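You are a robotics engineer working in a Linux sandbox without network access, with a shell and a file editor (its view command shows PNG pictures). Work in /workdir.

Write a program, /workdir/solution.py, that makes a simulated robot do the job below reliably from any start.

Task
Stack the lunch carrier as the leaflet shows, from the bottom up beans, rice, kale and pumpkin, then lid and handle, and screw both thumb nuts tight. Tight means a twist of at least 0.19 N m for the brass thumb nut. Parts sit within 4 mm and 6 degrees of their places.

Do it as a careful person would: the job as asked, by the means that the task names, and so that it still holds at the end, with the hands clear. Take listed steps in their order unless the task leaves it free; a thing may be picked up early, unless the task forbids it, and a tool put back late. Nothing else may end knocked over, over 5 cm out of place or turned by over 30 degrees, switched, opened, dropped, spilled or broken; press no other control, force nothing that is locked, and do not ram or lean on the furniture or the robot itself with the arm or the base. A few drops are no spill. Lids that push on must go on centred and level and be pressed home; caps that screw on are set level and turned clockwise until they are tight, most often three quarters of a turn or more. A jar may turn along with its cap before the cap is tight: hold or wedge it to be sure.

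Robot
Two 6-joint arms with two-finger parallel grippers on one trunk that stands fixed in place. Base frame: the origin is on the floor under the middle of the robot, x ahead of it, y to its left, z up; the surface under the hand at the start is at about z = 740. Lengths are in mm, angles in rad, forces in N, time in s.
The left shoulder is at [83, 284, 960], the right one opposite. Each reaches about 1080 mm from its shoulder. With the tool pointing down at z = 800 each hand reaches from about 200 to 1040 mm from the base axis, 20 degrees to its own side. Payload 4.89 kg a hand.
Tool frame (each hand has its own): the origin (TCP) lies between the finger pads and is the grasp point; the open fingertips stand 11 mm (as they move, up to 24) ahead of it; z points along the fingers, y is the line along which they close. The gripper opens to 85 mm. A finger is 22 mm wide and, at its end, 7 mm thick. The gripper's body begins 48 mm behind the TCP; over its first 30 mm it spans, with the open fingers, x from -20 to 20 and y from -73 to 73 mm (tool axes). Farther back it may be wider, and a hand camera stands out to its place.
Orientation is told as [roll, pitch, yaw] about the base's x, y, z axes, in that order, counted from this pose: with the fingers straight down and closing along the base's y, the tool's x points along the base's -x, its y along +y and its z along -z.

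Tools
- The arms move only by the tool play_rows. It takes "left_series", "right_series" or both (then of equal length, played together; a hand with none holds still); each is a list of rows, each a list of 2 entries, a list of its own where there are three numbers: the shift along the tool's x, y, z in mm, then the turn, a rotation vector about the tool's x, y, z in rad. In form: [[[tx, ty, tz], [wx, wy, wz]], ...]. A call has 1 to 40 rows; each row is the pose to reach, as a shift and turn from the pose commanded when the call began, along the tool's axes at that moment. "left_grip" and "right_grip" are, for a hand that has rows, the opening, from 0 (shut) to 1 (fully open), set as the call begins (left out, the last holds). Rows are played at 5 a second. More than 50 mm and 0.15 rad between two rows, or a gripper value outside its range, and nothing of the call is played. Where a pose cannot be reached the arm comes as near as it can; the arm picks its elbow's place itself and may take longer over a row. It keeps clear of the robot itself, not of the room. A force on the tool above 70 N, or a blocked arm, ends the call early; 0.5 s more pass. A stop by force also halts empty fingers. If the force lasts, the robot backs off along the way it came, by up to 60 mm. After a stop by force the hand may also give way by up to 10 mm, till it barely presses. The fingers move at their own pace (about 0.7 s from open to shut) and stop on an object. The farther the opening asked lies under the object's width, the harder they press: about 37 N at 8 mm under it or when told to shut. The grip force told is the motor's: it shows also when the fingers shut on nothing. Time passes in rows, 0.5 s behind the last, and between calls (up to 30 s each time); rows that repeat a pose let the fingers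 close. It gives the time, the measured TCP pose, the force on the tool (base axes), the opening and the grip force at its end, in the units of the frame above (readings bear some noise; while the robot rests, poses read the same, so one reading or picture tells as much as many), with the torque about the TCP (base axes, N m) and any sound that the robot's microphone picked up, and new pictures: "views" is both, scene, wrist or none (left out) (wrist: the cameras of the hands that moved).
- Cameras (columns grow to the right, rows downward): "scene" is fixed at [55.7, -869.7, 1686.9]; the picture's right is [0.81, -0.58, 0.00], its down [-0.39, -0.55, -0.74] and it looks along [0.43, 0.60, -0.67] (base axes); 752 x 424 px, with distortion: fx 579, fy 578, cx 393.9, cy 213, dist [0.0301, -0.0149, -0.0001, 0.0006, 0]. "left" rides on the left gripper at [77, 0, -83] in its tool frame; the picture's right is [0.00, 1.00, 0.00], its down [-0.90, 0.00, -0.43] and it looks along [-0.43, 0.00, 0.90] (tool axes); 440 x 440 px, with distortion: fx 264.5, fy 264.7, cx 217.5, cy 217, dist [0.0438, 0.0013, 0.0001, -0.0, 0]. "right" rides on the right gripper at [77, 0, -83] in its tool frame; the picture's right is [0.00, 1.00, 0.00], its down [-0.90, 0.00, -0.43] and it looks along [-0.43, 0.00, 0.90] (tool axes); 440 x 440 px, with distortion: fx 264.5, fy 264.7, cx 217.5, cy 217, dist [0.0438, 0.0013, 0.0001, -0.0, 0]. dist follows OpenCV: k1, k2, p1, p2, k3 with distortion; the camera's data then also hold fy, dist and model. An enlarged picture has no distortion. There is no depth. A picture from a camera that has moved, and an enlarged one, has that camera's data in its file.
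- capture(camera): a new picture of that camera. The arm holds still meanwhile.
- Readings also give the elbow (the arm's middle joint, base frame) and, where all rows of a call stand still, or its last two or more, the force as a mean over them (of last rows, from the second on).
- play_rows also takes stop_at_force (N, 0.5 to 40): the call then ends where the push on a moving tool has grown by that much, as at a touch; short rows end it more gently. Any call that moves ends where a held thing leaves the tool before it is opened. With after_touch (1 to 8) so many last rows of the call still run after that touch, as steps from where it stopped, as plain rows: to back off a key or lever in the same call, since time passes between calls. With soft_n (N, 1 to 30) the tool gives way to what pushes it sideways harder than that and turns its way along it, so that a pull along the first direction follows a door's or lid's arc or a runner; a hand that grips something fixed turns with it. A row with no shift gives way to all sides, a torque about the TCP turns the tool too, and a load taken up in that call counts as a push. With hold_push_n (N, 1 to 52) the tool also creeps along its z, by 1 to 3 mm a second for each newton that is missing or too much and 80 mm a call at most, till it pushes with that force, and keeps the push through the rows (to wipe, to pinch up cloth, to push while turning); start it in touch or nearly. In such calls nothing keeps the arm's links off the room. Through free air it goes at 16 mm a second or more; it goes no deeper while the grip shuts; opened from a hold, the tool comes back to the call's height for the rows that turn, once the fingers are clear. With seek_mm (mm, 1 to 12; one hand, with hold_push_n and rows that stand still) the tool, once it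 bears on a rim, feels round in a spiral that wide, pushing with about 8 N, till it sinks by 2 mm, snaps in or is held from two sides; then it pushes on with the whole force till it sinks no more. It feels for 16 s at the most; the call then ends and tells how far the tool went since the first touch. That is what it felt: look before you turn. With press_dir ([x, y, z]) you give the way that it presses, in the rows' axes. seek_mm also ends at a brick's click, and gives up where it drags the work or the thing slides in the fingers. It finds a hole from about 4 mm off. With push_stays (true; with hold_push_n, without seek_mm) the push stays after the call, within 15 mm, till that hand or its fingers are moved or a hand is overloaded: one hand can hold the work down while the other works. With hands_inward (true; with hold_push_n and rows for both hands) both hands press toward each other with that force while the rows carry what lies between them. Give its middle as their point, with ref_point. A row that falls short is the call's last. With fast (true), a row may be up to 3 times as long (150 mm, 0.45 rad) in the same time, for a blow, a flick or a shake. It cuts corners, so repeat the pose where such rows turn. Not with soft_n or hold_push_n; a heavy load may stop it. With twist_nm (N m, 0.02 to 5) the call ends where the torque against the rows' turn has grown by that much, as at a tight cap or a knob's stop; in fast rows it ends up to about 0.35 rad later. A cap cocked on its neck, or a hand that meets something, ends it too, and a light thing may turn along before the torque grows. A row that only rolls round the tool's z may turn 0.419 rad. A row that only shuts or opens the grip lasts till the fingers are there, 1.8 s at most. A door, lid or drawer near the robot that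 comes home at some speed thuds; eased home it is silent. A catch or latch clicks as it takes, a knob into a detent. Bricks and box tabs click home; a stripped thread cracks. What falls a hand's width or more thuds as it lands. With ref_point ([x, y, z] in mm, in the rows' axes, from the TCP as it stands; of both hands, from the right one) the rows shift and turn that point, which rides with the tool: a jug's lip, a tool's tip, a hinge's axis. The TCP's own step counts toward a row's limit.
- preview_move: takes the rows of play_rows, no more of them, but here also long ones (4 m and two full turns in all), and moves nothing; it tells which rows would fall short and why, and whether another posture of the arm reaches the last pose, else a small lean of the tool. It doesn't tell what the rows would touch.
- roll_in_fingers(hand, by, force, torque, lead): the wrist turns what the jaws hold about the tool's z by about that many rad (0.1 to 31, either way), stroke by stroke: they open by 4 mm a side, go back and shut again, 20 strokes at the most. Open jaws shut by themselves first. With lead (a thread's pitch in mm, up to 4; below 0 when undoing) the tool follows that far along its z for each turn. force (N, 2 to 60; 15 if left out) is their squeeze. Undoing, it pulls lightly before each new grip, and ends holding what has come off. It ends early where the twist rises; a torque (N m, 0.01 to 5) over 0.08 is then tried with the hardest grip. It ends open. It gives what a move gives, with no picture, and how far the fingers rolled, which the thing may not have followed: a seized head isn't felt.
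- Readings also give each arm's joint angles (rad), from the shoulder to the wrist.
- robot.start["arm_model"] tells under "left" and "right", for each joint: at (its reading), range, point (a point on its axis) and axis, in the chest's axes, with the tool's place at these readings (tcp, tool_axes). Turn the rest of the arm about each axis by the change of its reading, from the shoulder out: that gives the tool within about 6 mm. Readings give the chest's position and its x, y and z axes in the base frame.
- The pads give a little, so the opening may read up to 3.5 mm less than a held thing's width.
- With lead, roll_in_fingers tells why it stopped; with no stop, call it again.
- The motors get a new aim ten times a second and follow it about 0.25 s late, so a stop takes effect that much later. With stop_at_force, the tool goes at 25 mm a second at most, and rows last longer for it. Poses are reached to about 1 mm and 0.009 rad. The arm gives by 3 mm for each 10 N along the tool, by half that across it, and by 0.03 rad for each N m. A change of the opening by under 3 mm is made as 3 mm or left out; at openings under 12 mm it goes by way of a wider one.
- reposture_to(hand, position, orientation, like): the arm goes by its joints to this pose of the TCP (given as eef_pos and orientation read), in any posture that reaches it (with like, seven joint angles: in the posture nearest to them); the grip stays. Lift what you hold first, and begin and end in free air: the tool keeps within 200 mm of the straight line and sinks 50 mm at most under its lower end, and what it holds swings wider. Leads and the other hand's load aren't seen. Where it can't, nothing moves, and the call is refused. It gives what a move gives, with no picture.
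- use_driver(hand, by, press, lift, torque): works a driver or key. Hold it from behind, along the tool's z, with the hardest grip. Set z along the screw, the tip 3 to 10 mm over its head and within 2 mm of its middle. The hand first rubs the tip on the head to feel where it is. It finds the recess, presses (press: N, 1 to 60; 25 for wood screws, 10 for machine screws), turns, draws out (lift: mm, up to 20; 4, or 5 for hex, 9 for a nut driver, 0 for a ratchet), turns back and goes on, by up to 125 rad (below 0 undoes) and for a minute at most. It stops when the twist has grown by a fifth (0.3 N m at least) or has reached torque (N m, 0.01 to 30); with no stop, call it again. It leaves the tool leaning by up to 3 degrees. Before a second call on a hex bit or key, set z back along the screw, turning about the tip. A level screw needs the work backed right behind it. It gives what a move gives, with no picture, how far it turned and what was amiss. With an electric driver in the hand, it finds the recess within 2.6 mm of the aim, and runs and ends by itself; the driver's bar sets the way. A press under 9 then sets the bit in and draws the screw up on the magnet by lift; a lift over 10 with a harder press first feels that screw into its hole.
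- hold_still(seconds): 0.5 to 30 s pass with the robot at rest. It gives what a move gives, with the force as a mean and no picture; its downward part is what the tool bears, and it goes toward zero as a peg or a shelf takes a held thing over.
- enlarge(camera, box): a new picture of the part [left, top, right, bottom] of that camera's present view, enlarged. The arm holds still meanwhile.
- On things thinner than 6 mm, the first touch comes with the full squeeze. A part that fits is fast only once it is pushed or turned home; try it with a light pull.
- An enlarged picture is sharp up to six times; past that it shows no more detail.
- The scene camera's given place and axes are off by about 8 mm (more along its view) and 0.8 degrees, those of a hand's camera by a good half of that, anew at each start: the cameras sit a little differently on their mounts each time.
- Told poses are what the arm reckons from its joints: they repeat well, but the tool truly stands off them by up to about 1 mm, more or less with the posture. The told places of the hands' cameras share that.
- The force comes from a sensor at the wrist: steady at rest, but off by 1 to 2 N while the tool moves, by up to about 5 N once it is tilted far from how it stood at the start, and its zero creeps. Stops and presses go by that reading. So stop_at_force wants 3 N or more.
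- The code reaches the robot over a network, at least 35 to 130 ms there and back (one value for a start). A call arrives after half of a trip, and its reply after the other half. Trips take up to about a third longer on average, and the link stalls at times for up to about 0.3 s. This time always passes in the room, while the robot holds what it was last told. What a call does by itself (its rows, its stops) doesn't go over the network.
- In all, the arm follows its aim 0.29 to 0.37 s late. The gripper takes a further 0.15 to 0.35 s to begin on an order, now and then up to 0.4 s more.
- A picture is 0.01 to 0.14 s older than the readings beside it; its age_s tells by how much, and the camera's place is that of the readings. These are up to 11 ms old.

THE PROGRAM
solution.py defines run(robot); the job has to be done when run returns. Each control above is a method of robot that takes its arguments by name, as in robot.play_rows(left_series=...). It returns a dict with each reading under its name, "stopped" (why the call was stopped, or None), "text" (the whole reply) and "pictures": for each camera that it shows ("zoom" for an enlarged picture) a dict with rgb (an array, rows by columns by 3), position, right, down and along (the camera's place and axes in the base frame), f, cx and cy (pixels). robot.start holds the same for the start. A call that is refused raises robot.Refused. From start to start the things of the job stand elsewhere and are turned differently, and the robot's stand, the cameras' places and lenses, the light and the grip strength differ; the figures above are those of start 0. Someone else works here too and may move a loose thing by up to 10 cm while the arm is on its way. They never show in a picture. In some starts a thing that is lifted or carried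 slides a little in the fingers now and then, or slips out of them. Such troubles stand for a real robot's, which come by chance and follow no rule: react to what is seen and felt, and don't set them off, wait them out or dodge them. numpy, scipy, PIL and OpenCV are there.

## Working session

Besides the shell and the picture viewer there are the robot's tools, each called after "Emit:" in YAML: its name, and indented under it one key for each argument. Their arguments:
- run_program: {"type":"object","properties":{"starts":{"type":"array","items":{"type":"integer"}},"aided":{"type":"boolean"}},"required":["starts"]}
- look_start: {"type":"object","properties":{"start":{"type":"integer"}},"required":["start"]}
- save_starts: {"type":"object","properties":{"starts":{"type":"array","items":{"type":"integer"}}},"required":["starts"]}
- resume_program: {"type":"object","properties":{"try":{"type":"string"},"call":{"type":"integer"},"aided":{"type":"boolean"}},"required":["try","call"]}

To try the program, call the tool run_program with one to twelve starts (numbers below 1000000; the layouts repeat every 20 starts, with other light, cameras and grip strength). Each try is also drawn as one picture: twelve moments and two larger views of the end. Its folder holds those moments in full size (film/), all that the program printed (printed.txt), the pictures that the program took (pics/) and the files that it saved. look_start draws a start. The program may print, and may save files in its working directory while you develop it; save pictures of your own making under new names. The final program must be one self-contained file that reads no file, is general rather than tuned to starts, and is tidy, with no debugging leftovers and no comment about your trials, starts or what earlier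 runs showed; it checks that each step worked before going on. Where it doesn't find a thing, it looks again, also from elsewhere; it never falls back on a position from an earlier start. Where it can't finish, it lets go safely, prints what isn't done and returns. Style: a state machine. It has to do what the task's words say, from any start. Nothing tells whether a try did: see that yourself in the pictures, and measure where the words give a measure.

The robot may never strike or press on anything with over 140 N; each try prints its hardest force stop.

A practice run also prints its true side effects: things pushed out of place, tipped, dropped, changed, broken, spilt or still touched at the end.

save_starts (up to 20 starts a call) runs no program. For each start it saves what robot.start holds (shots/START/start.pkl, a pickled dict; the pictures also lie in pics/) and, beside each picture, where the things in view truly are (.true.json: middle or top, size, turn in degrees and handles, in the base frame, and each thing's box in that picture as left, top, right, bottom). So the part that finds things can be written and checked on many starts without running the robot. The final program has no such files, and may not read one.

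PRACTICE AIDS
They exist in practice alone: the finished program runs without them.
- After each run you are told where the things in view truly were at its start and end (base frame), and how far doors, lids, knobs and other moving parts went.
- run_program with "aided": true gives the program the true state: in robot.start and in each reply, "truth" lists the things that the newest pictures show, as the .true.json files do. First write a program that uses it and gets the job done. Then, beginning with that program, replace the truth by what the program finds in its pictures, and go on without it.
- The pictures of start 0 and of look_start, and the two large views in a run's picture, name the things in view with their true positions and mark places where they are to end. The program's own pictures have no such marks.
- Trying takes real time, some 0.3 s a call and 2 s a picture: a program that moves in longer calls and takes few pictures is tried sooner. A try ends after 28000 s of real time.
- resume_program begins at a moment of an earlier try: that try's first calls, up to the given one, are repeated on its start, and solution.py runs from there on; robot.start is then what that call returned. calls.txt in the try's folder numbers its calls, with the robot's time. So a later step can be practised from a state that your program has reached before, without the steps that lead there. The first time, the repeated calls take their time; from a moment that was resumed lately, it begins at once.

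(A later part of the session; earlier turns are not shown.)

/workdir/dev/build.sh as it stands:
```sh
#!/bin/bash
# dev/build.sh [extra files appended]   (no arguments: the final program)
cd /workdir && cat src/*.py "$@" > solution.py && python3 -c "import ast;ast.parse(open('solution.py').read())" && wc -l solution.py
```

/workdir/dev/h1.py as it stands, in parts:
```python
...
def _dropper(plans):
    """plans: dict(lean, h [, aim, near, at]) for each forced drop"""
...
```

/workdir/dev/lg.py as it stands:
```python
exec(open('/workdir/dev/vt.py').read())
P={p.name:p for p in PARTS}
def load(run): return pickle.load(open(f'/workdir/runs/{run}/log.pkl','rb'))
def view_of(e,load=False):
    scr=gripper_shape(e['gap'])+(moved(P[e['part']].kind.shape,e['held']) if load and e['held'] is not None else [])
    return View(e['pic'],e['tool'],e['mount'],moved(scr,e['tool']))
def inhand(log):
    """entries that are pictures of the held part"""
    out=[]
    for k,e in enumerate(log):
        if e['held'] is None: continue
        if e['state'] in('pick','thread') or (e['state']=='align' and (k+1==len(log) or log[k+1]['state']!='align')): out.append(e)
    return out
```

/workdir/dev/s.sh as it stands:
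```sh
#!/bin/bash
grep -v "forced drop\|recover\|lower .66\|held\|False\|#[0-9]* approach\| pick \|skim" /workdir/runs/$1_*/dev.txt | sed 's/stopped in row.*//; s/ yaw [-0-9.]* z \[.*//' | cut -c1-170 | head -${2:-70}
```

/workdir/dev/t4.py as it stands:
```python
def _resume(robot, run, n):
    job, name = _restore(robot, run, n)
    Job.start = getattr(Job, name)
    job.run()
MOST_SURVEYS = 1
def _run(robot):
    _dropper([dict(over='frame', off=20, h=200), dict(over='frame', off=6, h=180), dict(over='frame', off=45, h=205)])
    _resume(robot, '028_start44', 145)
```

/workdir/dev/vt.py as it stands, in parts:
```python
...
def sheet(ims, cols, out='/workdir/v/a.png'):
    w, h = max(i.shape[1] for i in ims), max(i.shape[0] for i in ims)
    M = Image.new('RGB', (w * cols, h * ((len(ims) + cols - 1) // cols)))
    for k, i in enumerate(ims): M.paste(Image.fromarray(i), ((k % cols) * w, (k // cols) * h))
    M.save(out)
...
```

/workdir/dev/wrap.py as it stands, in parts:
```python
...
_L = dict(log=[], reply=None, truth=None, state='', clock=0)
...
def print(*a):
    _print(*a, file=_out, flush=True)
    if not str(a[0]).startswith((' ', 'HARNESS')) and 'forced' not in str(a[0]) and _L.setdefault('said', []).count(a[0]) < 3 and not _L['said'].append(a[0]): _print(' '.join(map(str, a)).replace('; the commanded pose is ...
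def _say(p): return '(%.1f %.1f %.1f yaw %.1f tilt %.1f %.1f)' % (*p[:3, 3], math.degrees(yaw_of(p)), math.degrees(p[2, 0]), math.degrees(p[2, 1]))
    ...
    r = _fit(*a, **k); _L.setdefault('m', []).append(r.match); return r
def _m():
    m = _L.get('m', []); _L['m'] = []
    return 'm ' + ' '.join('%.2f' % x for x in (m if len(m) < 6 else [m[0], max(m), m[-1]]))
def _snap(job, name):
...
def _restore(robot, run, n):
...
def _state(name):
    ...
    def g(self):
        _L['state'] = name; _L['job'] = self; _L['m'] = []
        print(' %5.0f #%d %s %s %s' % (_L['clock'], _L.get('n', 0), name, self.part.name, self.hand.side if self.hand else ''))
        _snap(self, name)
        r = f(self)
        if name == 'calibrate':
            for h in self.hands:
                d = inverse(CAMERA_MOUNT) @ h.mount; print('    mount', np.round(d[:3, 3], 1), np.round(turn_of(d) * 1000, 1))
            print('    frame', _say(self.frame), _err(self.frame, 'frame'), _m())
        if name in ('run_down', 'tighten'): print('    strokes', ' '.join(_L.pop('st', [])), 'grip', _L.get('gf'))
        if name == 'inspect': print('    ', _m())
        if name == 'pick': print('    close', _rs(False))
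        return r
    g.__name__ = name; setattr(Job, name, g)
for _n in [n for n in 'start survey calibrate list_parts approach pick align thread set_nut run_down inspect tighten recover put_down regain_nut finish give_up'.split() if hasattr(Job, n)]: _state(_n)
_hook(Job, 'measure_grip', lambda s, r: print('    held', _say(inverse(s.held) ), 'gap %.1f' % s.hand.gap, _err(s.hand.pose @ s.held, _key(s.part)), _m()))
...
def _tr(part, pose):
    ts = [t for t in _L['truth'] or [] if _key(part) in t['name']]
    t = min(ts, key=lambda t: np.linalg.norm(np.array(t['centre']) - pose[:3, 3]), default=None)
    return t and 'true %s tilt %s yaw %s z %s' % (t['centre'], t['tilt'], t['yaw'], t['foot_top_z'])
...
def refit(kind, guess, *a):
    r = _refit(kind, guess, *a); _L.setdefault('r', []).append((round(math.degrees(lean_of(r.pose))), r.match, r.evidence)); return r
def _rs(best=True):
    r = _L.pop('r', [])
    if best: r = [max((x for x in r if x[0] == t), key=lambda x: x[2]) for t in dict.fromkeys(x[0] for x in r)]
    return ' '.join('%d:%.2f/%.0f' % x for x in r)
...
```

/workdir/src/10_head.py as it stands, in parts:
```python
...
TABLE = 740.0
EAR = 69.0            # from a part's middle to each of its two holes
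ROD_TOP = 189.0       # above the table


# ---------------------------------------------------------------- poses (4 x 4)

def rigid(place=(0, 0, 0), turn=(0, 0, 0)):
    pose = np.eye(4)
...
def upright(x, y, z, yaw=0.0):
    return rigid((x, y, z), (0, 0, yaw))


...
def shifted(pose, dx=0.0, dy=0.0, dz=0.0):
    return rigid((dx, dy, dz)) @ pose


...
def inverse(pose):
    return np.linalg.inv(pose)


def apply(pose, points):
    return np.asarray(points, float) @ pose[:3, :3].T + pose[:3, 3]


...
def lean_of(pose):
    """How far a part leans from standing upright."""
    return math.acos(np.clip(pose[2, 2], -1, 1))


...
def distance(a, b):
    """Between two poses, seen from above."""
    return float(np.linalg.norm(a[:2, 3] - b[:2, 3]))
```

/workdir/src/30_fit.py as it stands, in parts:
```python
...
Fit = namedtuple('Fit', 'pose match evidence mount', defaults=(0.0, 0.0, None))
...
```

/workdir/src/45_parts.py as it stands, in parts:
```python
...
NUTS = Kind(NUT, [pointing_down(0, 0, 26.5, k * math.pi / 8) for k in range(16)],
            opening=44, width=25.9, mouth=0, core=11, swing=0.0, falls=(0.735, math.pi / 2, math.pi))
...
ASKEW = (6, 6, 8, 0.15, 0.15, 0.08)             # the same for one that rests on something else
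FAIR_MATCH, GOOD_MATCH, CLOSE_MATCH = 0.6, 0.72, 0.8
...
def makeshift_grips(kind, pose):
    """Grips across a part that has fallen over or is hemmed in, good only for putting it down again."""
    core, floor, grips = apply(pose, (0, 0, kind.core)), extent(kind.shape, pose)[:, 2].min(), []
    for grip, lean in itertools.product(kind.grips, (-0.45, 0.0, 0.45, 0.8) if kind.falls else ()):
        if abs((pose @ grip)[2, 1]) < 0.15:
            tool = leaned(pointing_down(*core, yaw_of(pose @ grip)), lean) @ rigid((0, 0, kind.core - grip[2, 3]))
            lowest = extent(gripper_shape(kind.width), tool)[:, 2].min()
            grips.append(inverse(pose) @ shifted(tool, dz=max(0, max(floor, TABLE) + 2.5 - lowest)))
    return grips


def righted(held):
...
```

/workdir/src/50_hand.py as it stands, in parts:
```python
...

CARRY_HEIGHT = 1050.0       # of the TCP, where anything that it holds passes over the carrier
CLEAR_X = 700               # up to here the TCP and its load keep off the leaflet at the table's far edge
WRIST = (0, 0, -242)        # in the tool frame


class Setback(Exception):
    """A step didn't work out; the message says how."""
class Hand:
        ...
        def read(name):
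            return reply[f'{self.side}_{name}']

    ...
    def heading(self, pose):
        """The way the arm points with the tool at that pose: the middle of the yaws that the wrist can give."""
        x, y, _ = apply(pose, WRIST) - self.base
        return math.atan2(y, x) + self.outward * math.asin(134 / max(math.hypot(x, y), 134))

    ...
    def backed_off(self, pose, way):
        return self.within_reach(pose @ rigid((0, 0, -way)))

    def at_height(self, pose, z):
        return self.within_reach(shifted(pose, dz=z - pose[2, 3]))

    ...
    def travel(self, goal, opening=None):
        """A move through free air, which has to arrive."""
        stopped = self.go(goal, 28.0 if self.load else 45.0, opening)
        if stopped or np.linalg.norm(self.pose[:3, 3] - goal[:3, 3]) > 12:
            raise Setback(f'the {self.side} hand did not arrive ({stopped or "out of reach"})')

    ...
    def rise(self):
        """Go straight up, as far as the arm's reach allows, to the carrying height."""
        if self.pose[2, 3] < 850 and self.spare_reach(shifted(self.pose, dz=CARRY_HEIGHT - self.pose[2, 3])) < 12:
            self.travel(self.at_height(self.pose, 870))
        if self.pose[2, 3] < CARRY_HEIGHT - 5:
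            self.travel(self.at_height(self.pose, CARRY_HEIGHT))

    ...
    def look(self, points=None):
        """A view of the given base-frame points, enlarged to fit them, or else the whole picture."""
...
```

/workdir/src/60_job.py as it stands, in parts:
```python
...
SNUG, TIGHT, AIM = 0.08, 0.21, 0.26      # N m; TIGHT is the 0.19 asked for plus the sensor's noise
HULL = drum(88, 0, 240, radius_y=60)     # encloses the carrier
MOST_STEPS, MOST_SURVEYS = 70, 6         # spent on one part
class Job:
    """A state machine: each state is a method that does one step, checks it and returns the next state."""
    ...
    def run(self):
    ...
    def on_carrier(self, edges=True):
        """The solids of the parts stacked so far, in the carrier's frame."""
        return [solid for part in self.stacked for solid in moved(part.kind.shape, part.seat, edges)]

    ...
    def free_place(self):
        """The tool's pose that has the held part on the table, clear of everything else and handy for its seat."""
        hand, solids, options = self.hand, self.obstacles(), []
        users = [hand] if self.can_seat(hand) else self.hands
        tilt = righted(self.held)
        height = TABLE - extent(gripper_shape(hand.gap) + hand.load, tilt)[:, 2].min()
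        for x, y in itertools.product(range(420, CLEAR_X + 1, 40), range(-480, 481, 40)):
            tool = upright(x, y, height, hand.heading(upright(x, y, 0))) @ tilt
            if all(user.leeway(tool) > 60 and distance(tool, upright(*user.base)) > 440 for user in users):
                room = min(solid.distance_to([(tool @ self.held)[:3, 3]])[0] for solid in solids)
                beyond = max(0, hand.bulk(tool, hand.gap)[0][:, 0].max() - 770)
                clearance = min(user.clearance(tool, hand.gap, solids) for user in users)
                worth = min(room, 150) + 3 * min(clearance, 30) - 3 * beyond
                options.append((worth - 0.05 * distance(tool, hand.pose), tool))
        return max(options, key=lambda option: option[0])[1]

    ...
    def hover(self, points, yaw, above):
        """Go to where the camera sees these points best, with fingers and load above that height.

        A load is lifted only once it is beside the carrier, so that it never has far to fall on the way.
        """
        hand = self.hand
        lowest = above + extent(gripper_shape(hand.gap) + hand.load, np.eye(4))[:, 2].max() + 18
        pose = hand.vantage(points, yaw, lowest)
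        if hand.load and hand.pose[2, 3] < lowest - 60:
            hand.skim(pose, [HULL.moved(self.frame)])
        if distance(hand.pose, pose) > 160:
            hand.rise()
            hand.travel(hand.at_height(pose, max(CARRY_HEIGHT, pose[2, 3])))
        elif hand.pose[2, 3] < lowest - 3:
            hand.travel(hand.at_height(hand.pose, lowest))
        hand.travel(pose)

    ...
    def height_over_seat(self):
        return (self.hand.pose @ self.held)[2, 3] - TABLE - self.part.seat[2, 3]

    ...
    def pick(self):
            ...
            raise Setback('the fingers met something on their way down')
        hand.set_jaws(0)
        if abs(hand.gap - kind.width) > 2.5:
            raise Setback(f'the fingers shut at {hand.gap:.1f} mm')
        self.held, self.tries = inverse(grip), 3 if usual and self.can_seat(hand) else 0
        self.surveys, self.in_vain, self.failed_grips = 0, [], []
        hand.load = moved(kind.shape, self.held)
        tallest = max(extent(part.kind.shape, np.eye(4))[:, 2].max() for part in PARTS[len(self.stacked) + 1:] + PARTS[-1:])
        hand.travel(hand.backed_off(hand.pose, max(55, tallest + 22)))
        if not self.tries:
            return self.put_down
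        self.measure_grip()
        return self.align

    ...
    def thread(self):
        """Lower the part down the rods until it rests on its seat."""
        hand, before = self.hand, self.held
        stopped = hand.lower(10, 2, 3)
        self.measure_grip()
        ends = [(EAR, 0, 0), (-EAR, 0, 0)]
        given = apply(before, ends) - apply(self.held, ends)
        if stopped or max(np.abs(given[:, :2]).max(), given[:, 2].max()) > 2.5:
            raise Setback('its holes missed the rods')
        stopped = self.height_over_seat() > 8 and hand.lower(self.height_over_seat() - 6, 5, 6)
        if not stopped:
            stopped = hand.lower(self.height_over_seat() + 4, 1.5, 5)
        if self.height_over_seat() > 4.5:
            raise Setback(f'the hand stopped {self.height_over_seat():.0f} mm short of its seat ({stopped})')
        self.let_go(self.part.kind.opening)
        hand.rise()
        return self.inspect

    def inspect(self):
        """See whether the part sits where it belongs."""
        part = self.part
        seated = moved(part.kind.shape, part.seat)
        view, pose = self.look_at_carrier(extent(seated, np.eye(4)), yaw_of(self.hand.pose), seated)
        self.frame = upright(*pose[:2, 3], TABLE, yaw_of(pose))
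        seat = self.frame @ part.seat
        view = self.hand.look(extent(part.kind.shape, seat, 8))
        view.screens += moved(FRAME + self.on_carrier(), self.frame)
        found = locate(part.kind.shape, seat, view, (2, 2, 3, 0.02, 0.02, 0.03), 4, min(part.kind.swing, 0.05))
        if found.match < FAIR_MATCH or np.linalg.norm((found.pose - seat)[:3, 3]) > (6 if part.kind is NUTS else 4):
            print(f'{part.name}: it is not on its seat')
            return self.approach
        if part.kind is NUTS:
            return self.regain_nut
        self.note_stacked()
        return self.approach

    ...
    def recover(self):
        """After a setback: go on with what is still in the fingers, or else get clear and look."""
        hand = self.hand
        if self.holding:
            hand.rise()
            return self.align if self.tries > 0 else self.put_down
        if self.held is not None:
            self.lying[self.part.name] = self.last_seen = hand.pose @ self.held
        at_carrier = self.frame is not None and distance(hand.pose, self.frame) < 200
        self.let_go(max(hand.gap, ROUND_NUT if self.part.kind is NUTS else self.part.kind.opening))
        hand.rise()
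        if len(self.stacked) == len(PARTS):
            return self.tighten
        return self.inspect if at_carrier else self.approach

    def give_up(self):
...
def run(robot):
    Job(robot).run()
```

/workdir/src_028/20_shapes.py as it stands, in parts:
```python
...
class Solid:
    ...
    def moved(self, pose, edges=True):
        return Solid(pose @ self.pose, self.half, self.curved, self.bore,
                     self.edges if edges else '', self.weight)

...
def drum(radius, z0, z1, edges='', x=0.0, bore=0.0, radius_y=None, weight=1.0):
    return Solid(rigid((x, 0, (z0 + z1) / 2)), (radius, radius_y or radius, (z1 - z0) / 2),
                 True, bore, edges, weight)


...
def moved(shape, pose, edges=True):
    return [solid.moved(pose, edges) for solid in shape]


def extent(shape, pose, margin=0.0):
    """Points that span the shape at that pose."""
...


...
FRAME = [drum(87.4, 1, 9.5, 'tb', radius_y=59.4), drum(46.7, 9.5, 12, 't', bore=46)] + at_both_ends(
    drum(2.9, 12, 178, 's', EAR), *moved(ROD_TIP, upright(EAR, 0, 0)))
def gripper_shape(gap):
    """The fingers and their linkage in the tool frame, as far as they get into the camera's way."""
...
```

```bash
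cd /workdir && dev/s.sh 044 30; python3 - <<'E'
exec(open('dev/lg.py').read())
L=load('044_start44')
for k,e in enumerate(L[:12]): print(k,e['state'],[ (t['centre'],t['tilt']) for t in e['truth'] if 'pumpkin' in t['name']])
sheet([L[k]['pic']['rgb'] for k in (4,6)],2)
E
```

```text
    made out 0:0.97/630 at [701. 318. 770.] true [702.0, 319.0, 761.0] tilt 0
    grip left (681.9 274.5 788.0 yaw -23.5 tilt 0.0 0.0) room 54
    close 0:0.98/608
HARNESS drop 1 {'over': 'frame', 'off': 20, 'h': 200} (575.7 -153.0 986.9 yaw 50.9 tilt 0.4 0.2)
   276 #22 inspect pumpkin tin left
    carrier (556.9 -115.3 740.0 yaw 65.3 tilt 0.0 0.0) err[9.9 27.7 0.0 15.3] m 0.57 0.62 0.58
    carrier (546.7 -144.1 740.0 yaw 48.8 tilt 0.0 0.0) err[-0.3 -1.1 0.0 -1.2] m 0.40 0.80 0.49
pumpkin tin: the carrier cannot be made out
   295 #34 inspect pumpkin tin left
    carrier (546.0 -143.5 740.0 yaw 50.4 tilt 0.0 0.0) err[-1.0 -0.5 0.0 0.4] m 0.59 0.75 0.50
    carrier (557.0 -114.2 740.0 yaw 66.4 tilt 0.0 0.0) err[10.0 28.8 0.0 16.4] m 0.59 0.62 0.58
pumpkin tin: the carrier cannot be made out
   314 #46 inspect pumpkin tin left
    carrier (546.0 -143.6 740.0 yaw 49.9 tilt 0.0 0.0) err[-1.0 -0.6 0.0 -0.1] m 0.37 0.80 0.51
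    carrier (546.7 -143.2 740.0 yaw 49.5 tilt 0.0 0.0) err[-0.3 -0.2 0.0 -0.5] m 0.58 0.85 0.57
pumpkin tin: the carrier cannot be made out
   338 #60 inspect pumpkin tin left
pumpkin tin: it is not on its seat
     m 0.66 0.66 0.44
   351 #67 survey pumpkin tin right
   364 #76 list_parts pumpkin tin left
   364 #76 survey pumpkin tin left
The pumpkin tin is nowhere to be had.
   364 #76 give_up pumpkin tin left
   372 #77 finish pumpkin tin left
Not done: the pumpkin tin is not in its place.
Not done: the lid is not in its place.
Not done: the handle is not in its place.
Not done: the first nut is not in its place.
Not done: the second nut is not in its place.
0 approach [([702.0, 319.0, 761.0], 0)]
1 approach [([702.0, 319.0, 761.0], 0)]
2 pick [([702.0, 319.0, 761.0], 0)]
3 pick [([702.0, 318.0, 852.0], 0)]
4 inspect [([542.0, -124.0, 887.0], 12)]
5 inspect [([542.0, -124.0, 887.0], 12)]
6 inspect [([542.0, -124.0, 887.0], 12)]
7 inspect [([542.0, -124.0, 887.0], 12)]
8 inspect [([542.0, -124.0, 887.0], 12)]
9 inspect [([542.0, -124.0, 887.0], 12)]
10 inspect [([542.0, -124.0, 887.0], 12)]
11 inspect [([542.0, -124.0, 887.0], 12)]
```

View /workdir/v/a.png

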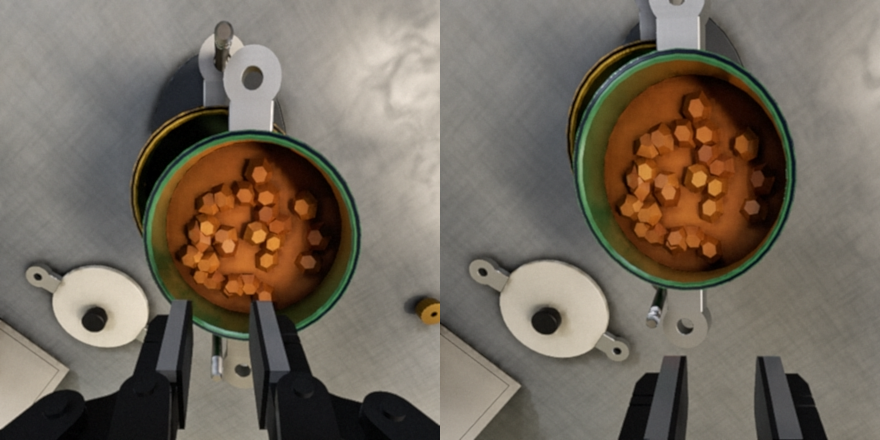

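```bash
cd /workdir && python3 - <<'E'
p='src/60_job.py'; s=open(p).read()
def rep(a,b):
    global s
    assert s.count(a)==1,(a,s.count(a)); s=s.replace(a,b)
rep('''    def inspect(self):''','''    def search_stack(self):
        """See whether a part that fell has come to rest askew on the stack or hangs on a rod."""
        part, seat = self.part, self.frame @ self.part.seat
        bounds = extent([drum(100, part.seat[2, 3], ROD_TOP + 15)], self.frame)
        self.hover(bounds, self.hand.heading(seat) + (0, 1.2, -1.2)[self.surveys % 3], TABLE + 260)
        view = self.hand.look(bounds)
        view.screens += moved(FRAME + self.on_carrier(), self.frame)
        heights = np.arange(4, ROD_TOP - part.kind.mouth - part.seat[2, 3], 20)
        found = max((refit(part.kind, shifted(seat, dz=dz), view, 42, 0.6, ASKEW) for dz in heights),
                    key=lambda each: each.evidence)
        if found.match < GOOD_MATCH or np.abs(apply(found.pose, ENDS) - apply(seat, ENDS)).max() < 4:
            return self.inspect
        self.lying[part.name] = self.last_seen = found.pose
        return self.pick

    def inspect(self):''')
rep("""        ends = [(EAR, 0, 0), (-EAR, 0, 0)]
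        given = apply(before, ends) - apply(self.held, ends)
""","""        given = apply(before, ENDS) - apply(self.held, ENDS)
""")
rep("HULL = drum","ENDS = [(EAR, 0, 0), (-EAR, 0, 0)]       # a part's holes\nHULL = drum")
rep("""        return self.inspect if at_carrier else self.approach
""","""        if at_carrier:
            return self.inspect if self.part.kind is NUTS else self.search_stack
        return self.approach
""")
rep("""        hand.travel(hand.backed_off(hand.pose, max(55, tallest + 22)))
""","""        hand.travel(hand.at_height(hand.pose, hand.pose[2, 3] + max(55, tallest + 22)))
""")
open(p,'w').write(s)
p='dev/wrap.py'; s=open(p).read()
rep("set_nut run_down inspect","set_nut run_down search_stack inspect")
rep("        if name == 'pick': print","        if name == 'search_stack': print('    on stack', _rs(False), r.__name__, _say(self.lying[self.part.name]), _tr(self.part, self.frame))\n        if name == 'pick': print")
rep("_L['m'] = []\n        print(' %5.0f","_L['m'] = []; _L['r'] = []\n        print(' %5.0f")
open(p,'w').write(s)
E
dev/build.sh dev/wrap.py dev/h1.py dev/t4.py
for r in runs/037_*; do grep -A1 " inspect " $r/dev.txt | grep "^     m" | awk '{printf "%s/%s ", $2,$NF}'; echo; done; for r in runs/037_*; do grep "made out" $r/dev.txt | sed 's/ at .*//; s/ *made out//' | awk '{printf "%s ", $1}'; echo; done
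```

```text
1509 solution.py
0.77/0.95 0.60/0.91 0.58/0.97 0.49/0.91 0.37/0.90 0.67/0.75 
0.86/0.99 0.62/0.93 0.66/0.96 0.68/0.97 0.54/0.97 0.73/0.50 
0.82/0.97 0.68/0.97 0.59/0.98 0.65/0.97 0.53/0.95 0.70/0.48 
0.84/0.72 0.65/0.95 0.67/0.96 0.57/0.96 0.42/0.94 0.69/0.52 
0.83/0.99 0.66/0.97 0.59/0.98 0.54/0.97 0.44/0.97 0.71/0.90 
0.67/0.71 0.69/0.98 0.56/0.98 0.66/0.96 0.56/0.97 0.72/0.55 
0:0.96/607 0:0.96/604 0:0.96/597 0:0.95/654 0:0.83/218 0:0.86/255 0:0.91/145 0:0.90/142 
0:0.97/638 0:0.96/622 0:0.98/632 0:0.95/534 0:0.96/304 0:0.93/334 0:0.94/152 0:0.93/148 
0:0.99/656 0:0.98/579 0:0.99/656 0:0.99/638 0:0.97/333 0:0.94/332 0:0.92/143 0:0.95/152 0:0.97/155 
0:0.99/660 0:0.93/565 0:0.94/539 0:0.98/636 0:0.96/619 0:0.94/298 0:0.96/349 0:0.95/153 0:0.96/158 
0:0.97/567 0:0.95/605 0:1.00/534 0:0.98/547 0:0.98/514 0:0.97/314 0:0.98/356 0:0.94/155 0:0.97/162 
0:0.99/643 0:0.95/559 0:0.98/640 0:0.98/647 0:0.98/316 0:1.00/308 0:0.96/346 0:0.95/309 0:0.99/165 0:0.97/161 0:0.86/120 0:0.53/10 0:0.96/155 
```

Emit:
resume_program:
  try: "028_start44"
  call: 145
  aided: true

```text
start 44: the program ran to its end; ended at 410 s after 98 calls; force stops 0; side effects: none; picture: runs/045_start44/film.png
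truly, at the start (base frame, mm): lunch carrier frame middle [547.0, -143.0, 834.0], turned 50.0 degrees; blue bean tin middle [655.0, -432.0, 761.0], turned -81.0 degrees; red rice tin middle [725.0, 56.0, 761.0], turned -177.0 degrees; yellow kale tin middle [430.0, -379.0, 761.0], turned -60.0 degrees; green pumpkin tin middle [702.0, 319.0, 761.0], turned -23.0 degrees; lunch carrier lid middle [736.0, -107.0, 758.0], turned -75.0 degrees; lunch carrier handle middle [770.0, -310.0, 774.0], turned -101.0 degrees; brass thumb nut middle [463.0, 115.0, 748.0], turned 135.0 degrees; brass thumb nut middle [652.0, 191.0, 748.0], turned -24.0 degrees; lunch carrier leaflet middle [936.0, -277.0, 873.0], turned -88.0 degrees
truly, at the end (base frame, mm): lunch carrier frame middle [547.0, -143.0, 834.0], turned 50.0 degrees; blue bean tin middle [546.0, -143.0, 773.0], turned -129.0 degrees; red rice tin middle [546.0, -142.0, 809.0], turned -130.0 degrees; yellow kale tin middle [547.0, -142.0, 845.0], turned 50.0 degrees; green pumpkin tin middle [505.0, 288.0, 761.0], turned -6.0 degrees; lunch carrier lid middle [736.0, -107.0, 758.0], turned -75.0 degrees; lunch carrier handle middle [770.0, -310.0, 774.0], turned -101.0 degrees; brass thumb nut middle [463.0, 115.0, 748.0], turned 135.0 degrees; brass thumb nut middle [652.0, 191.0, 748.0], turned -24.0 degrees
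pumpkin tin: no hand can get at it
Not done: the pumpkin tin is not in its place.
Not done: the lid is not in its place.
Not done: the handle is not in its place.
Not done: the first nut is not in its place.
Not done: the second nut is not in its place.
end clock 410.3 calls 98 pictures 19
```

```bash
cd /workdir && dev/s.sh 045 40
```

```text
    made out 0:0.97/630 at [701. 318. 770.] true [702.0, 319.0, 761.0] tilt 0
    grip left (681.9 274.5 788.0 yaw -23.5 tilt 0.0 0.0) room 54
    close 0:0.97/602
HARNESS drop 1 {'over': 'frame', 'off': 20, 'h': 200} (592.9 -190.6 986.1 yaw 51.0 tilt 0.1 0.0)
   279 #25 search_stack pumpkin tin left
    grip right (530.0 -129.8 914.7 yaw 50.9 tilt 0.3 0.6) room 27
    close 1:0.97/630
HARNESS drop 2 {'over': 'frame', 'off': 6, 'h': 180} (509.9 -118.5 969.7 yaw 49.9 tilt 0.3 -0.3)
   314 #46 search_stack pumpkin tin right
    grip right (514.6 -121.8 956.3 yaw 50.2 tilt -0.0 11.1) room 55
    close 11:0.95/610
HARNESS drop 3 {'over': 'frame', 'off': 45, 'h': 205} (509.3 -156.8 991.5 yaw 50.0 tilt -0.0 0.1)
   343 #66 search_stack pumpkin tin right
    grip right (509.9 -111.6 872.5 yaw 50.2 tilt 1.0 -0.1) room -12
pumpkin tin: no hand can get at it
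    close 
   345 #68 survey pumpkin tin right
   360 #78 list_parts pumpkin tin left
    made out 0:0.97/499 at [507. -12. 770.] true [508.0, -12.0, 761.0] tilt 0
    grip left (460.9 -25.3 788.0 yaw -74.0 tilt 0.0 0.0) room 61
    close 0:0.93/549
HARNESS done
   387 #89 give_up pumpkin tin left
   387 #89 put_down pumpkin tin left
    lower [16.   1.5  3. ] z 788.6 F [ 0.   0.2 -1.5] 
   408 #97 finish pumpkin tin left
Not done: the pumpkin tin is not in its place.
Not done: the lid is not in its place.
Not done: the handle is not in its place.
Not done: the first nut is not in its place.
Not done: the second nut is not in its place.
end clock 410.3 calls 98 pictures 19
```

```bash
cd /workdir && python3 - <<'E'
p='src/60_job.py'; s=open(p).read()
def rep(a,b):
    global s
    assert s.count(a)==1,(a,s.count(a)); s=s.replace(a,b)
rep("""        heights = np.arange(4, ROD_TOP - part.kind.mouth - part.seat[2, 3], 20)
        found = max((refit(part.kind, shifted(seat, dz=dz), view, 42, 0.6, ASKEW) for dz in heights),
                    key=lambda each: each.evidence)
""","""        heights = np.arange(4, ROD_TOP + 10 - part.kind.mouth - part.seat[2, 3], 20)
        fits = [refit(part.kind, shifted(seat, dz=dz), view, 42, 0.6, ASKEW) for dz in heights]
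        found = max([Fit(seat)] + [each for each in fits if each.pose[2, 3] > seat[2, 3] - 8], key=lambda each: each.evidence)
""")
open(p,'w').write(s)
p='dev/wrap.py'; s=open(p).read()
rep("def _m():","""_locate = locate
def locate(*a, **k):
    m = list(_L.get('m', [])); r = _locate(*a, **k); _L['m'] = m + [r.match]; return r
def _m():""")
open(p,'w').write(s)
E
cat > dev/t4.py <<'E'
def _resume(robot, run, n):
    job, name = _restore(robot, run, n)
    Job.start = getattr(Job, name)
    job.run()
MOST_SURVEYS = 2
def _run(robot):
    _dropper([dict(over='frame', off=1, h=195), dict(over='frame', off=6, h=195), dict(over='frame', off=20, h=200), dict(h=200), dict(over='frame', off=45, h=205), dict(over='frame', off=80, h=205)])
    _resume(robot, '028_start44', 178)
E
dev/build.sh dev/wrap.py dev/h1.py dev/t4.py
```

```text
1512 solution.py
```

Emit:
resume_program:
  try: "028_start44"
  call: 178
  aided: true

```text
start 44: the program ran to its end; ended at 1539 s after 564 calls; force stops 0; side effects: carrier handle was dropped, not set down; picture: runs/046_start44/film.png
truly, at the start (base frame, mm): lunch carrier frame middle [547.0, -143.0, 834.0], turned 50.0 degrees; blue bean tin middle [655.0, -432.0, 761.0], turned -81.0 degrees; red rice tin middle [725.0, 56.0, 761.0], turned -177.0 degrees; yellow kale tin middle [430.0, -379.0, 761.0], turned -60.0 degrees; green pumpkin tin middle [702.0, 319.0, 761.0], turned -23.0 degrees; lunch carrier lid middle [736.0, -107.0, 758.0], turned -75.0 degrees; lunch carrier handle middle [770.0, -310.0, 774.0], turned -101.0 degrees; brass thumb nut middle [463.0, 115.0, 748.0], turned 135.0 degrees; brass thumb nut middle [652.0, 191.0, 748.0], turned -24.0 degrees; lunch carrier leaflet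 middle [936.0, -277.0, 873.0], turned -88.0 degrees
truly, at the end (base frame, mm): lunch carrier frame middle [547.0, -143.0, 834.0], turned 50.0 degrees; blue bean tin middle [546.0, -143.0, 773.0], turned -129.0 degrees; red rice tin middle [546.0, -143.0, 809.0], turned -130.0 degrees; yellow kale tin middle [547.0, -143.0, 845.0], turned 50.0 degrees; green pumpkin tin middle [547.0, -142.0, 881.0], turned 51.0 degrees; lunch carrier lid middle [546.0, -144.0, 914.0], turned -129.0 degrees; lunch carrier handle middle [730.0, -405.0, 751.0], turned 80.0 degrees; brass thumb nut middle [463.0, 115.0, 748.0], turned 135.0 degrees; brass thumb nut middle [652.0, 191.0, 748.0], turned -24.0 degrees
handle: it is not on its seat
handle: it is not on its seat
handle: it is not on its seat
Not done: the handle is not in its place.
Not done: the first nut is not in its place.
Not done: the second nut is not in its place.
end clock 1539.1 calls 564 pictures 107
```

```bash
cd /workdir && dev/s.sh 046 45; grep "on stack" runs/046*/dev.txt | cut -c1-200
```

```text
    made out 0:0.97/316 at [ 735. -107.  770.] true [736.0, -107.0, 758.0] tilt 0
    grip right (735.1 -107.1 783.0 yaw 14.8 tilt 0.0 0.0) room 36
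    close 0:0.97/423
HARNESS drop 1 {'over': 'frame', 'off': 1, 'h': 195} (546.3 -143.4 978.2 yaw -39.2 tilt 0.2 -0.1)
   325 #24 search_stack lid right
    on stack 1:0.98/232 1:0.98/238 inspect (546.7 -143.9 934.9 yaw -129.3 tilt 0.1 -0.2) true [546.0, -144.0, 914.0] tilt 0
   328 #26 inspect lid right
     m 0.53 0.84 0.93
    made out 0:0.95/337 at [ 770. -310.  798.] true [770.0, -310.0, 774.0] tilt 0
    grip right (769.6 -309.8 804.5 yaw -11.3 tilt 0.0 0.0) room 132
    close 0:0.91/448
    TEXT heard: thud
HARNESS drop 2 {'over': 'frame', 'off': 6, 'h': 195} (544.1 -148.7 1000.5 yaw -39.1 tilt -0.0 0.1)
   366 #51 search_stack handle right
    on stack 8:0.52/13 11:0.48/-8 inspect (544.0 -148.5 935.3 yaw 50.6 tilt 0.0 0.2) true [713.0, -266.0, 751.0] tilt 91
   369 #53 inspect handle right
handle: it is not on its seat
     m 0.86 0.57 0.31
    made out 0:0.47/-16 90:0.78/173 88:0.80/184 at [ 724. -287.  752.] true [713.0, -266.0, 751.0] tilt 91
    grip right (725.9 -289.2 761.6 yaw 121.9 tilt -24.9 0.0) room 143
    close 90:0.89/371
   408 #70 put_down handle right
    lower [16.   1.5  3. ] z 800.9 F [-1.  -1.3  0.5] 
    made out 0:0.94/306 at [ 530. -437.  798.] true [531.0, -437.0, 774.0] tilt 0
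    grip right (530.5 -436.9 804.5 yaw -18.1 tilt 0.0 0.0) room 140
    close 0:0.87/400
    TEXT heard: thud
HARNESS drop 3 {'over': 'frame', 'off': 20, 'h': 200} (546.4 -163.2 1005.3 yaw -39.3 tilt -0.1 -0.0)
   458 #96 search_stack handle right
    on stack 5:0.49/-6 5:0.40/-54 inspect (547.0 -163.7 940.0 yaw 50.7 tilt 0.1 -0.1) true [614.0, -353.0, 751.0] tilt 91
   461 #98 inspect handle right
handle: it is not on its seat
     m 0.86 0.57 0.30
    made out 0:0.34/-106 90:0.81/182 at [ 612. -377.  752.] true [614.0, -353.0, 751.0] tilt 91
    grip right (612.4 -379.7 761.6 yaw 89.3 tilt -24.9 0.0) room 126
    close 90:0.91/389
   495 #113 put_down handle right
    lower [16.   1.5  3. ] z 801.5 F [-1.4 -0.8  0. ] 
    made out 0:0.92/292 at [ 530. -436.  798.] true [530.0, -436.0, 774.0] tilt 0
    grip right (530.0 -436.3 804.5 yaw -18.7 tilt 0.0 0.0) room 140
    close 0:0.88/410
    TEXT heard: thud
HARNESS drop 4 {'h': 200} (465.2 -338.4 1005.2 yaw -28.0 tilt -0.2 0.0)
    made out 0:0.96/379 at [ 470. -335.  798.] true [471.0, -335.0, 774.0] tilt 0
    grip right (470.4 -334.8 804.5 yaw -30.0 tilt 0.0 0.0) room 58
    on stack 1:0.98/232 1:0.98/238 inspect (546.7 -143.9 934.9 yaw -129.3 tilt 0.1 -0.2) true [546.0, -144.0, 914.0] tilt 0 yaw -129.0 z [896.0, 932.0]
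    on stack 8:0.52/13 11:0.48/-8 inspect (544.0 -148.5 935.3 yaw 50.6 tilt 0.0 0.2) true [713.0, -266.0, 751.0] tilt 91 yaw -148.0 z [739.0, 763.0]
    on stack 5:0.49/-6 5:0.40/-54 inspect (547.0 -163.7 940.0 yaw 50.7 tilt 0.1 -0.1) true [614.0, -353.0, 751.0] tilt 91 yaw -1.0 z [739.0, 763.0]
    on stack 8:0.50/-1 4:0.41/-49 inspect (572.2 -179.8 945.7 yaw 50.4 tilt 0.2 -0.0) true [490.0, -351.0, 751.0] tilt 91 yaw 77.0 z [739.0, 763.0]
```

```bash
cd /workdir && dev/s.sh 046 400 | sed -n '46,85p'; dev/s.sh 046 400 | grep -c put_down
```

```text
    close 0:0.87/398
HARNESS drop 5 {'over': 'frame', 'off': 45, 'h': 205} (571.9 -179.8 1010.9 yaw -39.8 tilt -0.2 0.1)
   571 #156 search_stack handle right
    on stack 8:0.50/-1 4:0.41/-49 inspect (572.2 -179.8 945.7 yaw 50.4 tilt 0.2 -0.0) true [490.0, -351.0, 751.0] tilt 91
   574 #158 inspect handle right
handle: it is not on its seat
     m 0.88 0.57 0.30
    made out 0:0.32/-137 90:0.95/253 at [ 513. -356.  752.] true [490.0, -351.0, 751.0] tilt 91
    grip right (517.6 -356.7 761.7 yaw -12.8 tilt 41.1 0.0) room 59
    close 90:0.90/444
   607 #174 put_down handle right
    lower [16.   1.5  3. ] z 807.0 F [0.4 0.4 0.2] 
    made out 0:0.40/-77 90:0.83/214 at [ 634. -413.  752.] true [611.0, -407.0, 751.0] tilt 91
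    grip right (638.2 -413.9 761.7 yaw -12.6 tilt 41.1 -0.0) room 157
    close 90:0.87/410
   649 #190 put_down handle right
    lower [16.   1.5  3. ] z 807.3 F [-0.2  0.4  1.2] 
    made out 0:0.47/-24 90:0.86/242 at [ 671. -411.  752.] true [648.0, -406.0, 751.0] tilt 91
    grip right (675.7 -411.4 761.7 yaw -11.1 tilt 41.1 0.0) room 178
    close 90:0.90/438
   690 #206 put_down handle right
    lower [16.   1.5  3. ] z 806.9 F [-0.4  0.5  1.1] 
    made out 0:0.47/-23 90:0.85/232 at [ 711. -410.  752.] true [688.0, -405.0, 751.0] tilt 91
    grip right (715.6 -410.4 761.7 yaw -10.9 tilt 41.1 0.0) room 204
    close 90:0.90/442
   730 #222 put_down handle right
    lower [16.   1.5  3. ] z 807.3 F [0.1 0.4 1.2] 
    made out 0:0.42/-59 90:0.84/226 at [ 753. -410.  752.] true [730.0, -405.0, 751.0] tilt 91
    grip right (758.1 -410.9 761.7 yaw -10.4 tilt 41.1 -0.0) room 235
    close 90:0.88/414
   772 #240 put_down handle right
    lower [16.   1.5  3. ] z 807.7 F [-0.1  0.7  1.8] 
    made out 0:0.43/-53 90:0.85/234 at [ 753. -409.  752.] true [731.0, -405.0, 751.0] tilt 91
    grip right (758.0 -410.1 761.7 yaw -10.5 tilt 41.1 0.0) room 234
    close 90:0.88/423
   817 #260 put_down handle right
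    lower [16.   1.5  3. ] z 806.5 F [-0.2  0.   1.7] 
    made out 0:0.45/-40 90:0.89/256 at [ 755. -410.  752.] true [731.0, -406.0, 751.0] tilt 91
    grip right (759.2 -411.2 761.7 yaw -10.7 tilt 41.1 0.0) room 236
    close 90:0.89/425
25
```

```bash
cd /workdir && python3 - <<'E'
p='src/60_job.py'; s=open(p).read()
def rep(a,b):
    global s
    assert s.count(a)==1,(a,s.count(a)); s=s.replace(a,b)
rep("""        height = TABLE - extent(gripper_shape(hand.gap) + hand.load, tilt)[:, 2].min()
""","""        aside = 1.0 if lean_of(tilt @ self.held) > 0.2 else 0.0      # should it fall back, it lies another way round
        height = TABLE - extent(gripper_shape(hand.gap) + hand.load, tilt)[:, 2].min()
""")
rep("hand.heading(upright(x, y, 0))) @ tilt","hand.heading(upright(x, y, 0)) + aside) @ tilt")
open(p,'w').write(s)
p='src/45_parts.py'; s=open(p).read()
rep("""            lowest = extent(gripper_shape(kind.width), tool)[:, 2].min()
            grips.append(inverse(pose) @ shifted(tool, dz=max(0, max(floor, TABLE) + 2.5 - lowest)))
""","""            lowest = extent(gripper_shape(kind.width), tool)[:, 2].min()
            x, _, z = apply(tool, WRIST)
            if x < max(CLEAR_X + 50, core[0] - 70) + LEAFLET_SLOPE * (z - TABLE):
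                grips.append(inverse(pose) @ shifted(tool, dz=max(0, max(floor, TABLE) + 2.5 - lowest)))
""")
open(p,'w').write(s)
p='src/50_hand.py'; s=open(p).read()
rep("""CARRY_HEIGHT = 1050.0       # of the TCP, where anything that it holds passes over the carrier
CLEAR_X = 700               # up to here the TCP and its load keep off the leaflet at the table's far edge
WRIST = (0, 0, -242)        # in the tool frame


""","""
""")
s=s.replace("one arm\n\n\nclass","one arm\n\nclass")
open(p,'w').write(s)
p='src/10_head.py'; s=open(p).read()
rep("""EAR = 69.0            # from a part's middle to each of its two holes
ROD_TOP = 189.0       # above the table
""","""EAR = 69.0              # from a part's middle to each of its two holes
ROD_TOP = 189.0         # above the table
CARRY_HEIGHT = 1050.0   # of the TCP, where anything that it holds passes over the carrier
CLEAR_X = 700           # up to here the TCP and its load keep off the leaflet at the table's far edge
LEAFLET_SLOPE = 0.72    # how far it leans back for each mm of height
WRIST = (0, 0, -242)    # in the tool frame
""")
open(p,'w').write(s)
E
head -8 src/50_hand.py
cat > dev/t4.py <<'E'
def _resume(robot, run, n):
    job, name = _restore(robot, run, n)
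    Job.start = getattr(Job, name)
    job.run()
MOST_SURVEYS = 2
MOST_STEPS = 20
def _run(robot):
    _dropper([])
    snaps = pickle.load(open('/workdir/runs/046_start44/snaps.pkl', 'rb'))[0]
    _resume(robot, '046_start44', 181)
E
grep "#1[78][0-9] " runs/046*/dev.txt; sed -n '1,3p' runs/046*/calls.txt; wc -l runs/046*/calls.txt
```

```text
# ---------------------------------------------------------------- one arm

class Setback(Exception):
    """A step didn't work out; the message says how."""


class Hand:
   607 #174 put_down handle right
   624 #180 approach handle right
   626 #183 pick handle right
1 1.5 s play_rows
2 4.6 s play_rows
3 5.5 s play_rows
742 runs/046_start44/calls.txt
```

```bash
cd /workdir && python3 - <<'E'
p='src/50_hand.py'; s=open(p).read()
if not s.startswith('\n\n#'): s='\n'+s
open(p,'w').write(s)
E
sed -i "s/'046_start44', 181/'046_start44', 180/" dev/t4.py && dev/build.sh dev/wrap.py dev/h1.py dev/t4.py
```

```text
1517 solution.py
```

Emit:
resume_program:
  try: "046_start44"
  call: 358
  aided: true

```text
start 44: the program ran to its end; ended at 753 s after 63 calls; force stops 0; side effects: carrier handle was dropped, not set down; picture: runs/047_start44/film.png
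truly, at the start (base frame, mm): lunch carrier frame middle [547.0, -143.0, 834.0], turned 50.0 degrees; blue bean tin middle [655.0, -432.0, 761.0], turned -81.0 degrees; red rice tin middle [725.0, 56.0, 761.0], turned -177.0 degrees; yellow kale tin middle [430.0, -379.0, 761.0], turned -60.0 degrees; green pumpkin tin middle [702.0, 319.0, 761.0], turned -23.0 degrees; lunch carrier lid middle [736.0, -107.0, 758.0], turned -75.0 degrees; lunch carrier handle middle [770.0, -310.0, 774.0], turned -101.0 degrees; brass thumb nut middle [463.0, 115.0, 748.0], turned 135.0 degrees; brass thumb nut middle [652.0, 191.0, 748.0], turned -24.0 degrees; lunch carrier leaflet middle [936.0, -277.0, 873.0], turned -88.0 degrees
truly, at the end (base frame, mm): lunch carrier frame middle [547.0, -143.0, 834.0], turned 50.0 degrees; blue bean tin middle [546.0, -143.0, 773.0], turned -129.0 degrees; red rice tin middle [546.0, -143.0, 809.0], turned -130.0 degrees; yellow kale tin middle [547.0, -143.0, 845.0], turned 50.0 degrees; green pumpkin tin middle [547.0, -142.0, 881.0], turned 51.0 degrees; lunch carrier lid middle [546.0, -144.0, 914.0], turned -129.0 degrees; lunch carrier handle middle [539.0, -440.0, 774.0], turned -109.0 degrees; brass thumb nut middle [463.0, 115.0, 748.0], turned 135.0 degrees; brass thumb nut middle [652.0, 191.0, 748.0], turned -24.0 degrees
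Not done: the handle is not in its place.
Not done: the first nut is not in its place.
Not done: the second nut is not in its place.
end clock 752.9 calls 63 pictures 10
```

```bash
cd /workdir && dev/s.sh 047 24
```

```text
    made out 0:0.42/-59 90:0.83/222 at [ 634. -413.  752.] true [611.0, -407.0, 751.0] tilt 91
    grip right (638.7 -413.7 761.7 yaw -12.6 tilt 41.1 0.0) room 157
    close 90:0.89/428
   649 #14 put_down handle right
    lower [16.   1.5  3. ] z 806.1 F [-0.2  0.3  1.1] 
    made out 0:0.41/-74 90:0.84/220 at [ 657. -363.  752.] true [640.0, -380.0, 751.0] tilt 91
    grip right (658.5 -360.6 761.6 yaw -134.4 tilt -24.9 0.0) room 88
    close 90:0.91/384
   696 #34 put_down handle right
    lower [16.   1.5  3. ] z 800.2 F [-1.4 -0.6  0. ] 
    made out 0:0.95/312 at [ 532. -437.  798.] true [532.0, -437.0, 774.0] tilt 0
    grip right (531.8 -437.4 804.5 yaw -18.5 tilt 0.0 0.0) room 141
    close 0:0.90/432
HARNESS done
   737 #56 give_up handle right
   737 #56 put_down handle right
    lower [16.   1.5  3. ] z 805.0 F [-0.1  0.1  0.4] 
   751 #62 finish handle right
Not done: the handle is not in its place.
Not done: the first nut is not in its place.
Not done: the second nut is not in its place.
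end clock 752.9 calls 63 pictures 10
```

```bash
cd /workdir && grep -h "lower \[ *[0-9.]* *1.5 *5" runs/037_*/dev.txt | grep -vc "force on the tool"; python3 - <<'E'
p='src/60_job.py'; s=open(p).read()
def rep(a,b):
    global s
    assert s.count(a)==1,(a,s.count(a)); s=s.replace(a,b)
rep("""        if distance(hand.pose, pose) > 160:
            hand.rise()
""","""        if not hand.load and distance(hand.pose, pose) > 160:
            hand.rise()
""")
rep("""            raise Setback(f'the hand stopped {self.height_over_seat():.0f} mm short of its seat ({stopped})')
""","""            raise Setback(f'the hand stopped {self.height_over_seat():.0f} mm short of its seat ({stopped})')
        if not stopped:
            raise Setback('no seat is to be felt under it')
""")
open(p,'w').write(s)
E
mkdir -p src_047 && cp src/*.py src_047/ && dev/build.sh dev/wrap.py
```

```text
2
1459 solution.py
```

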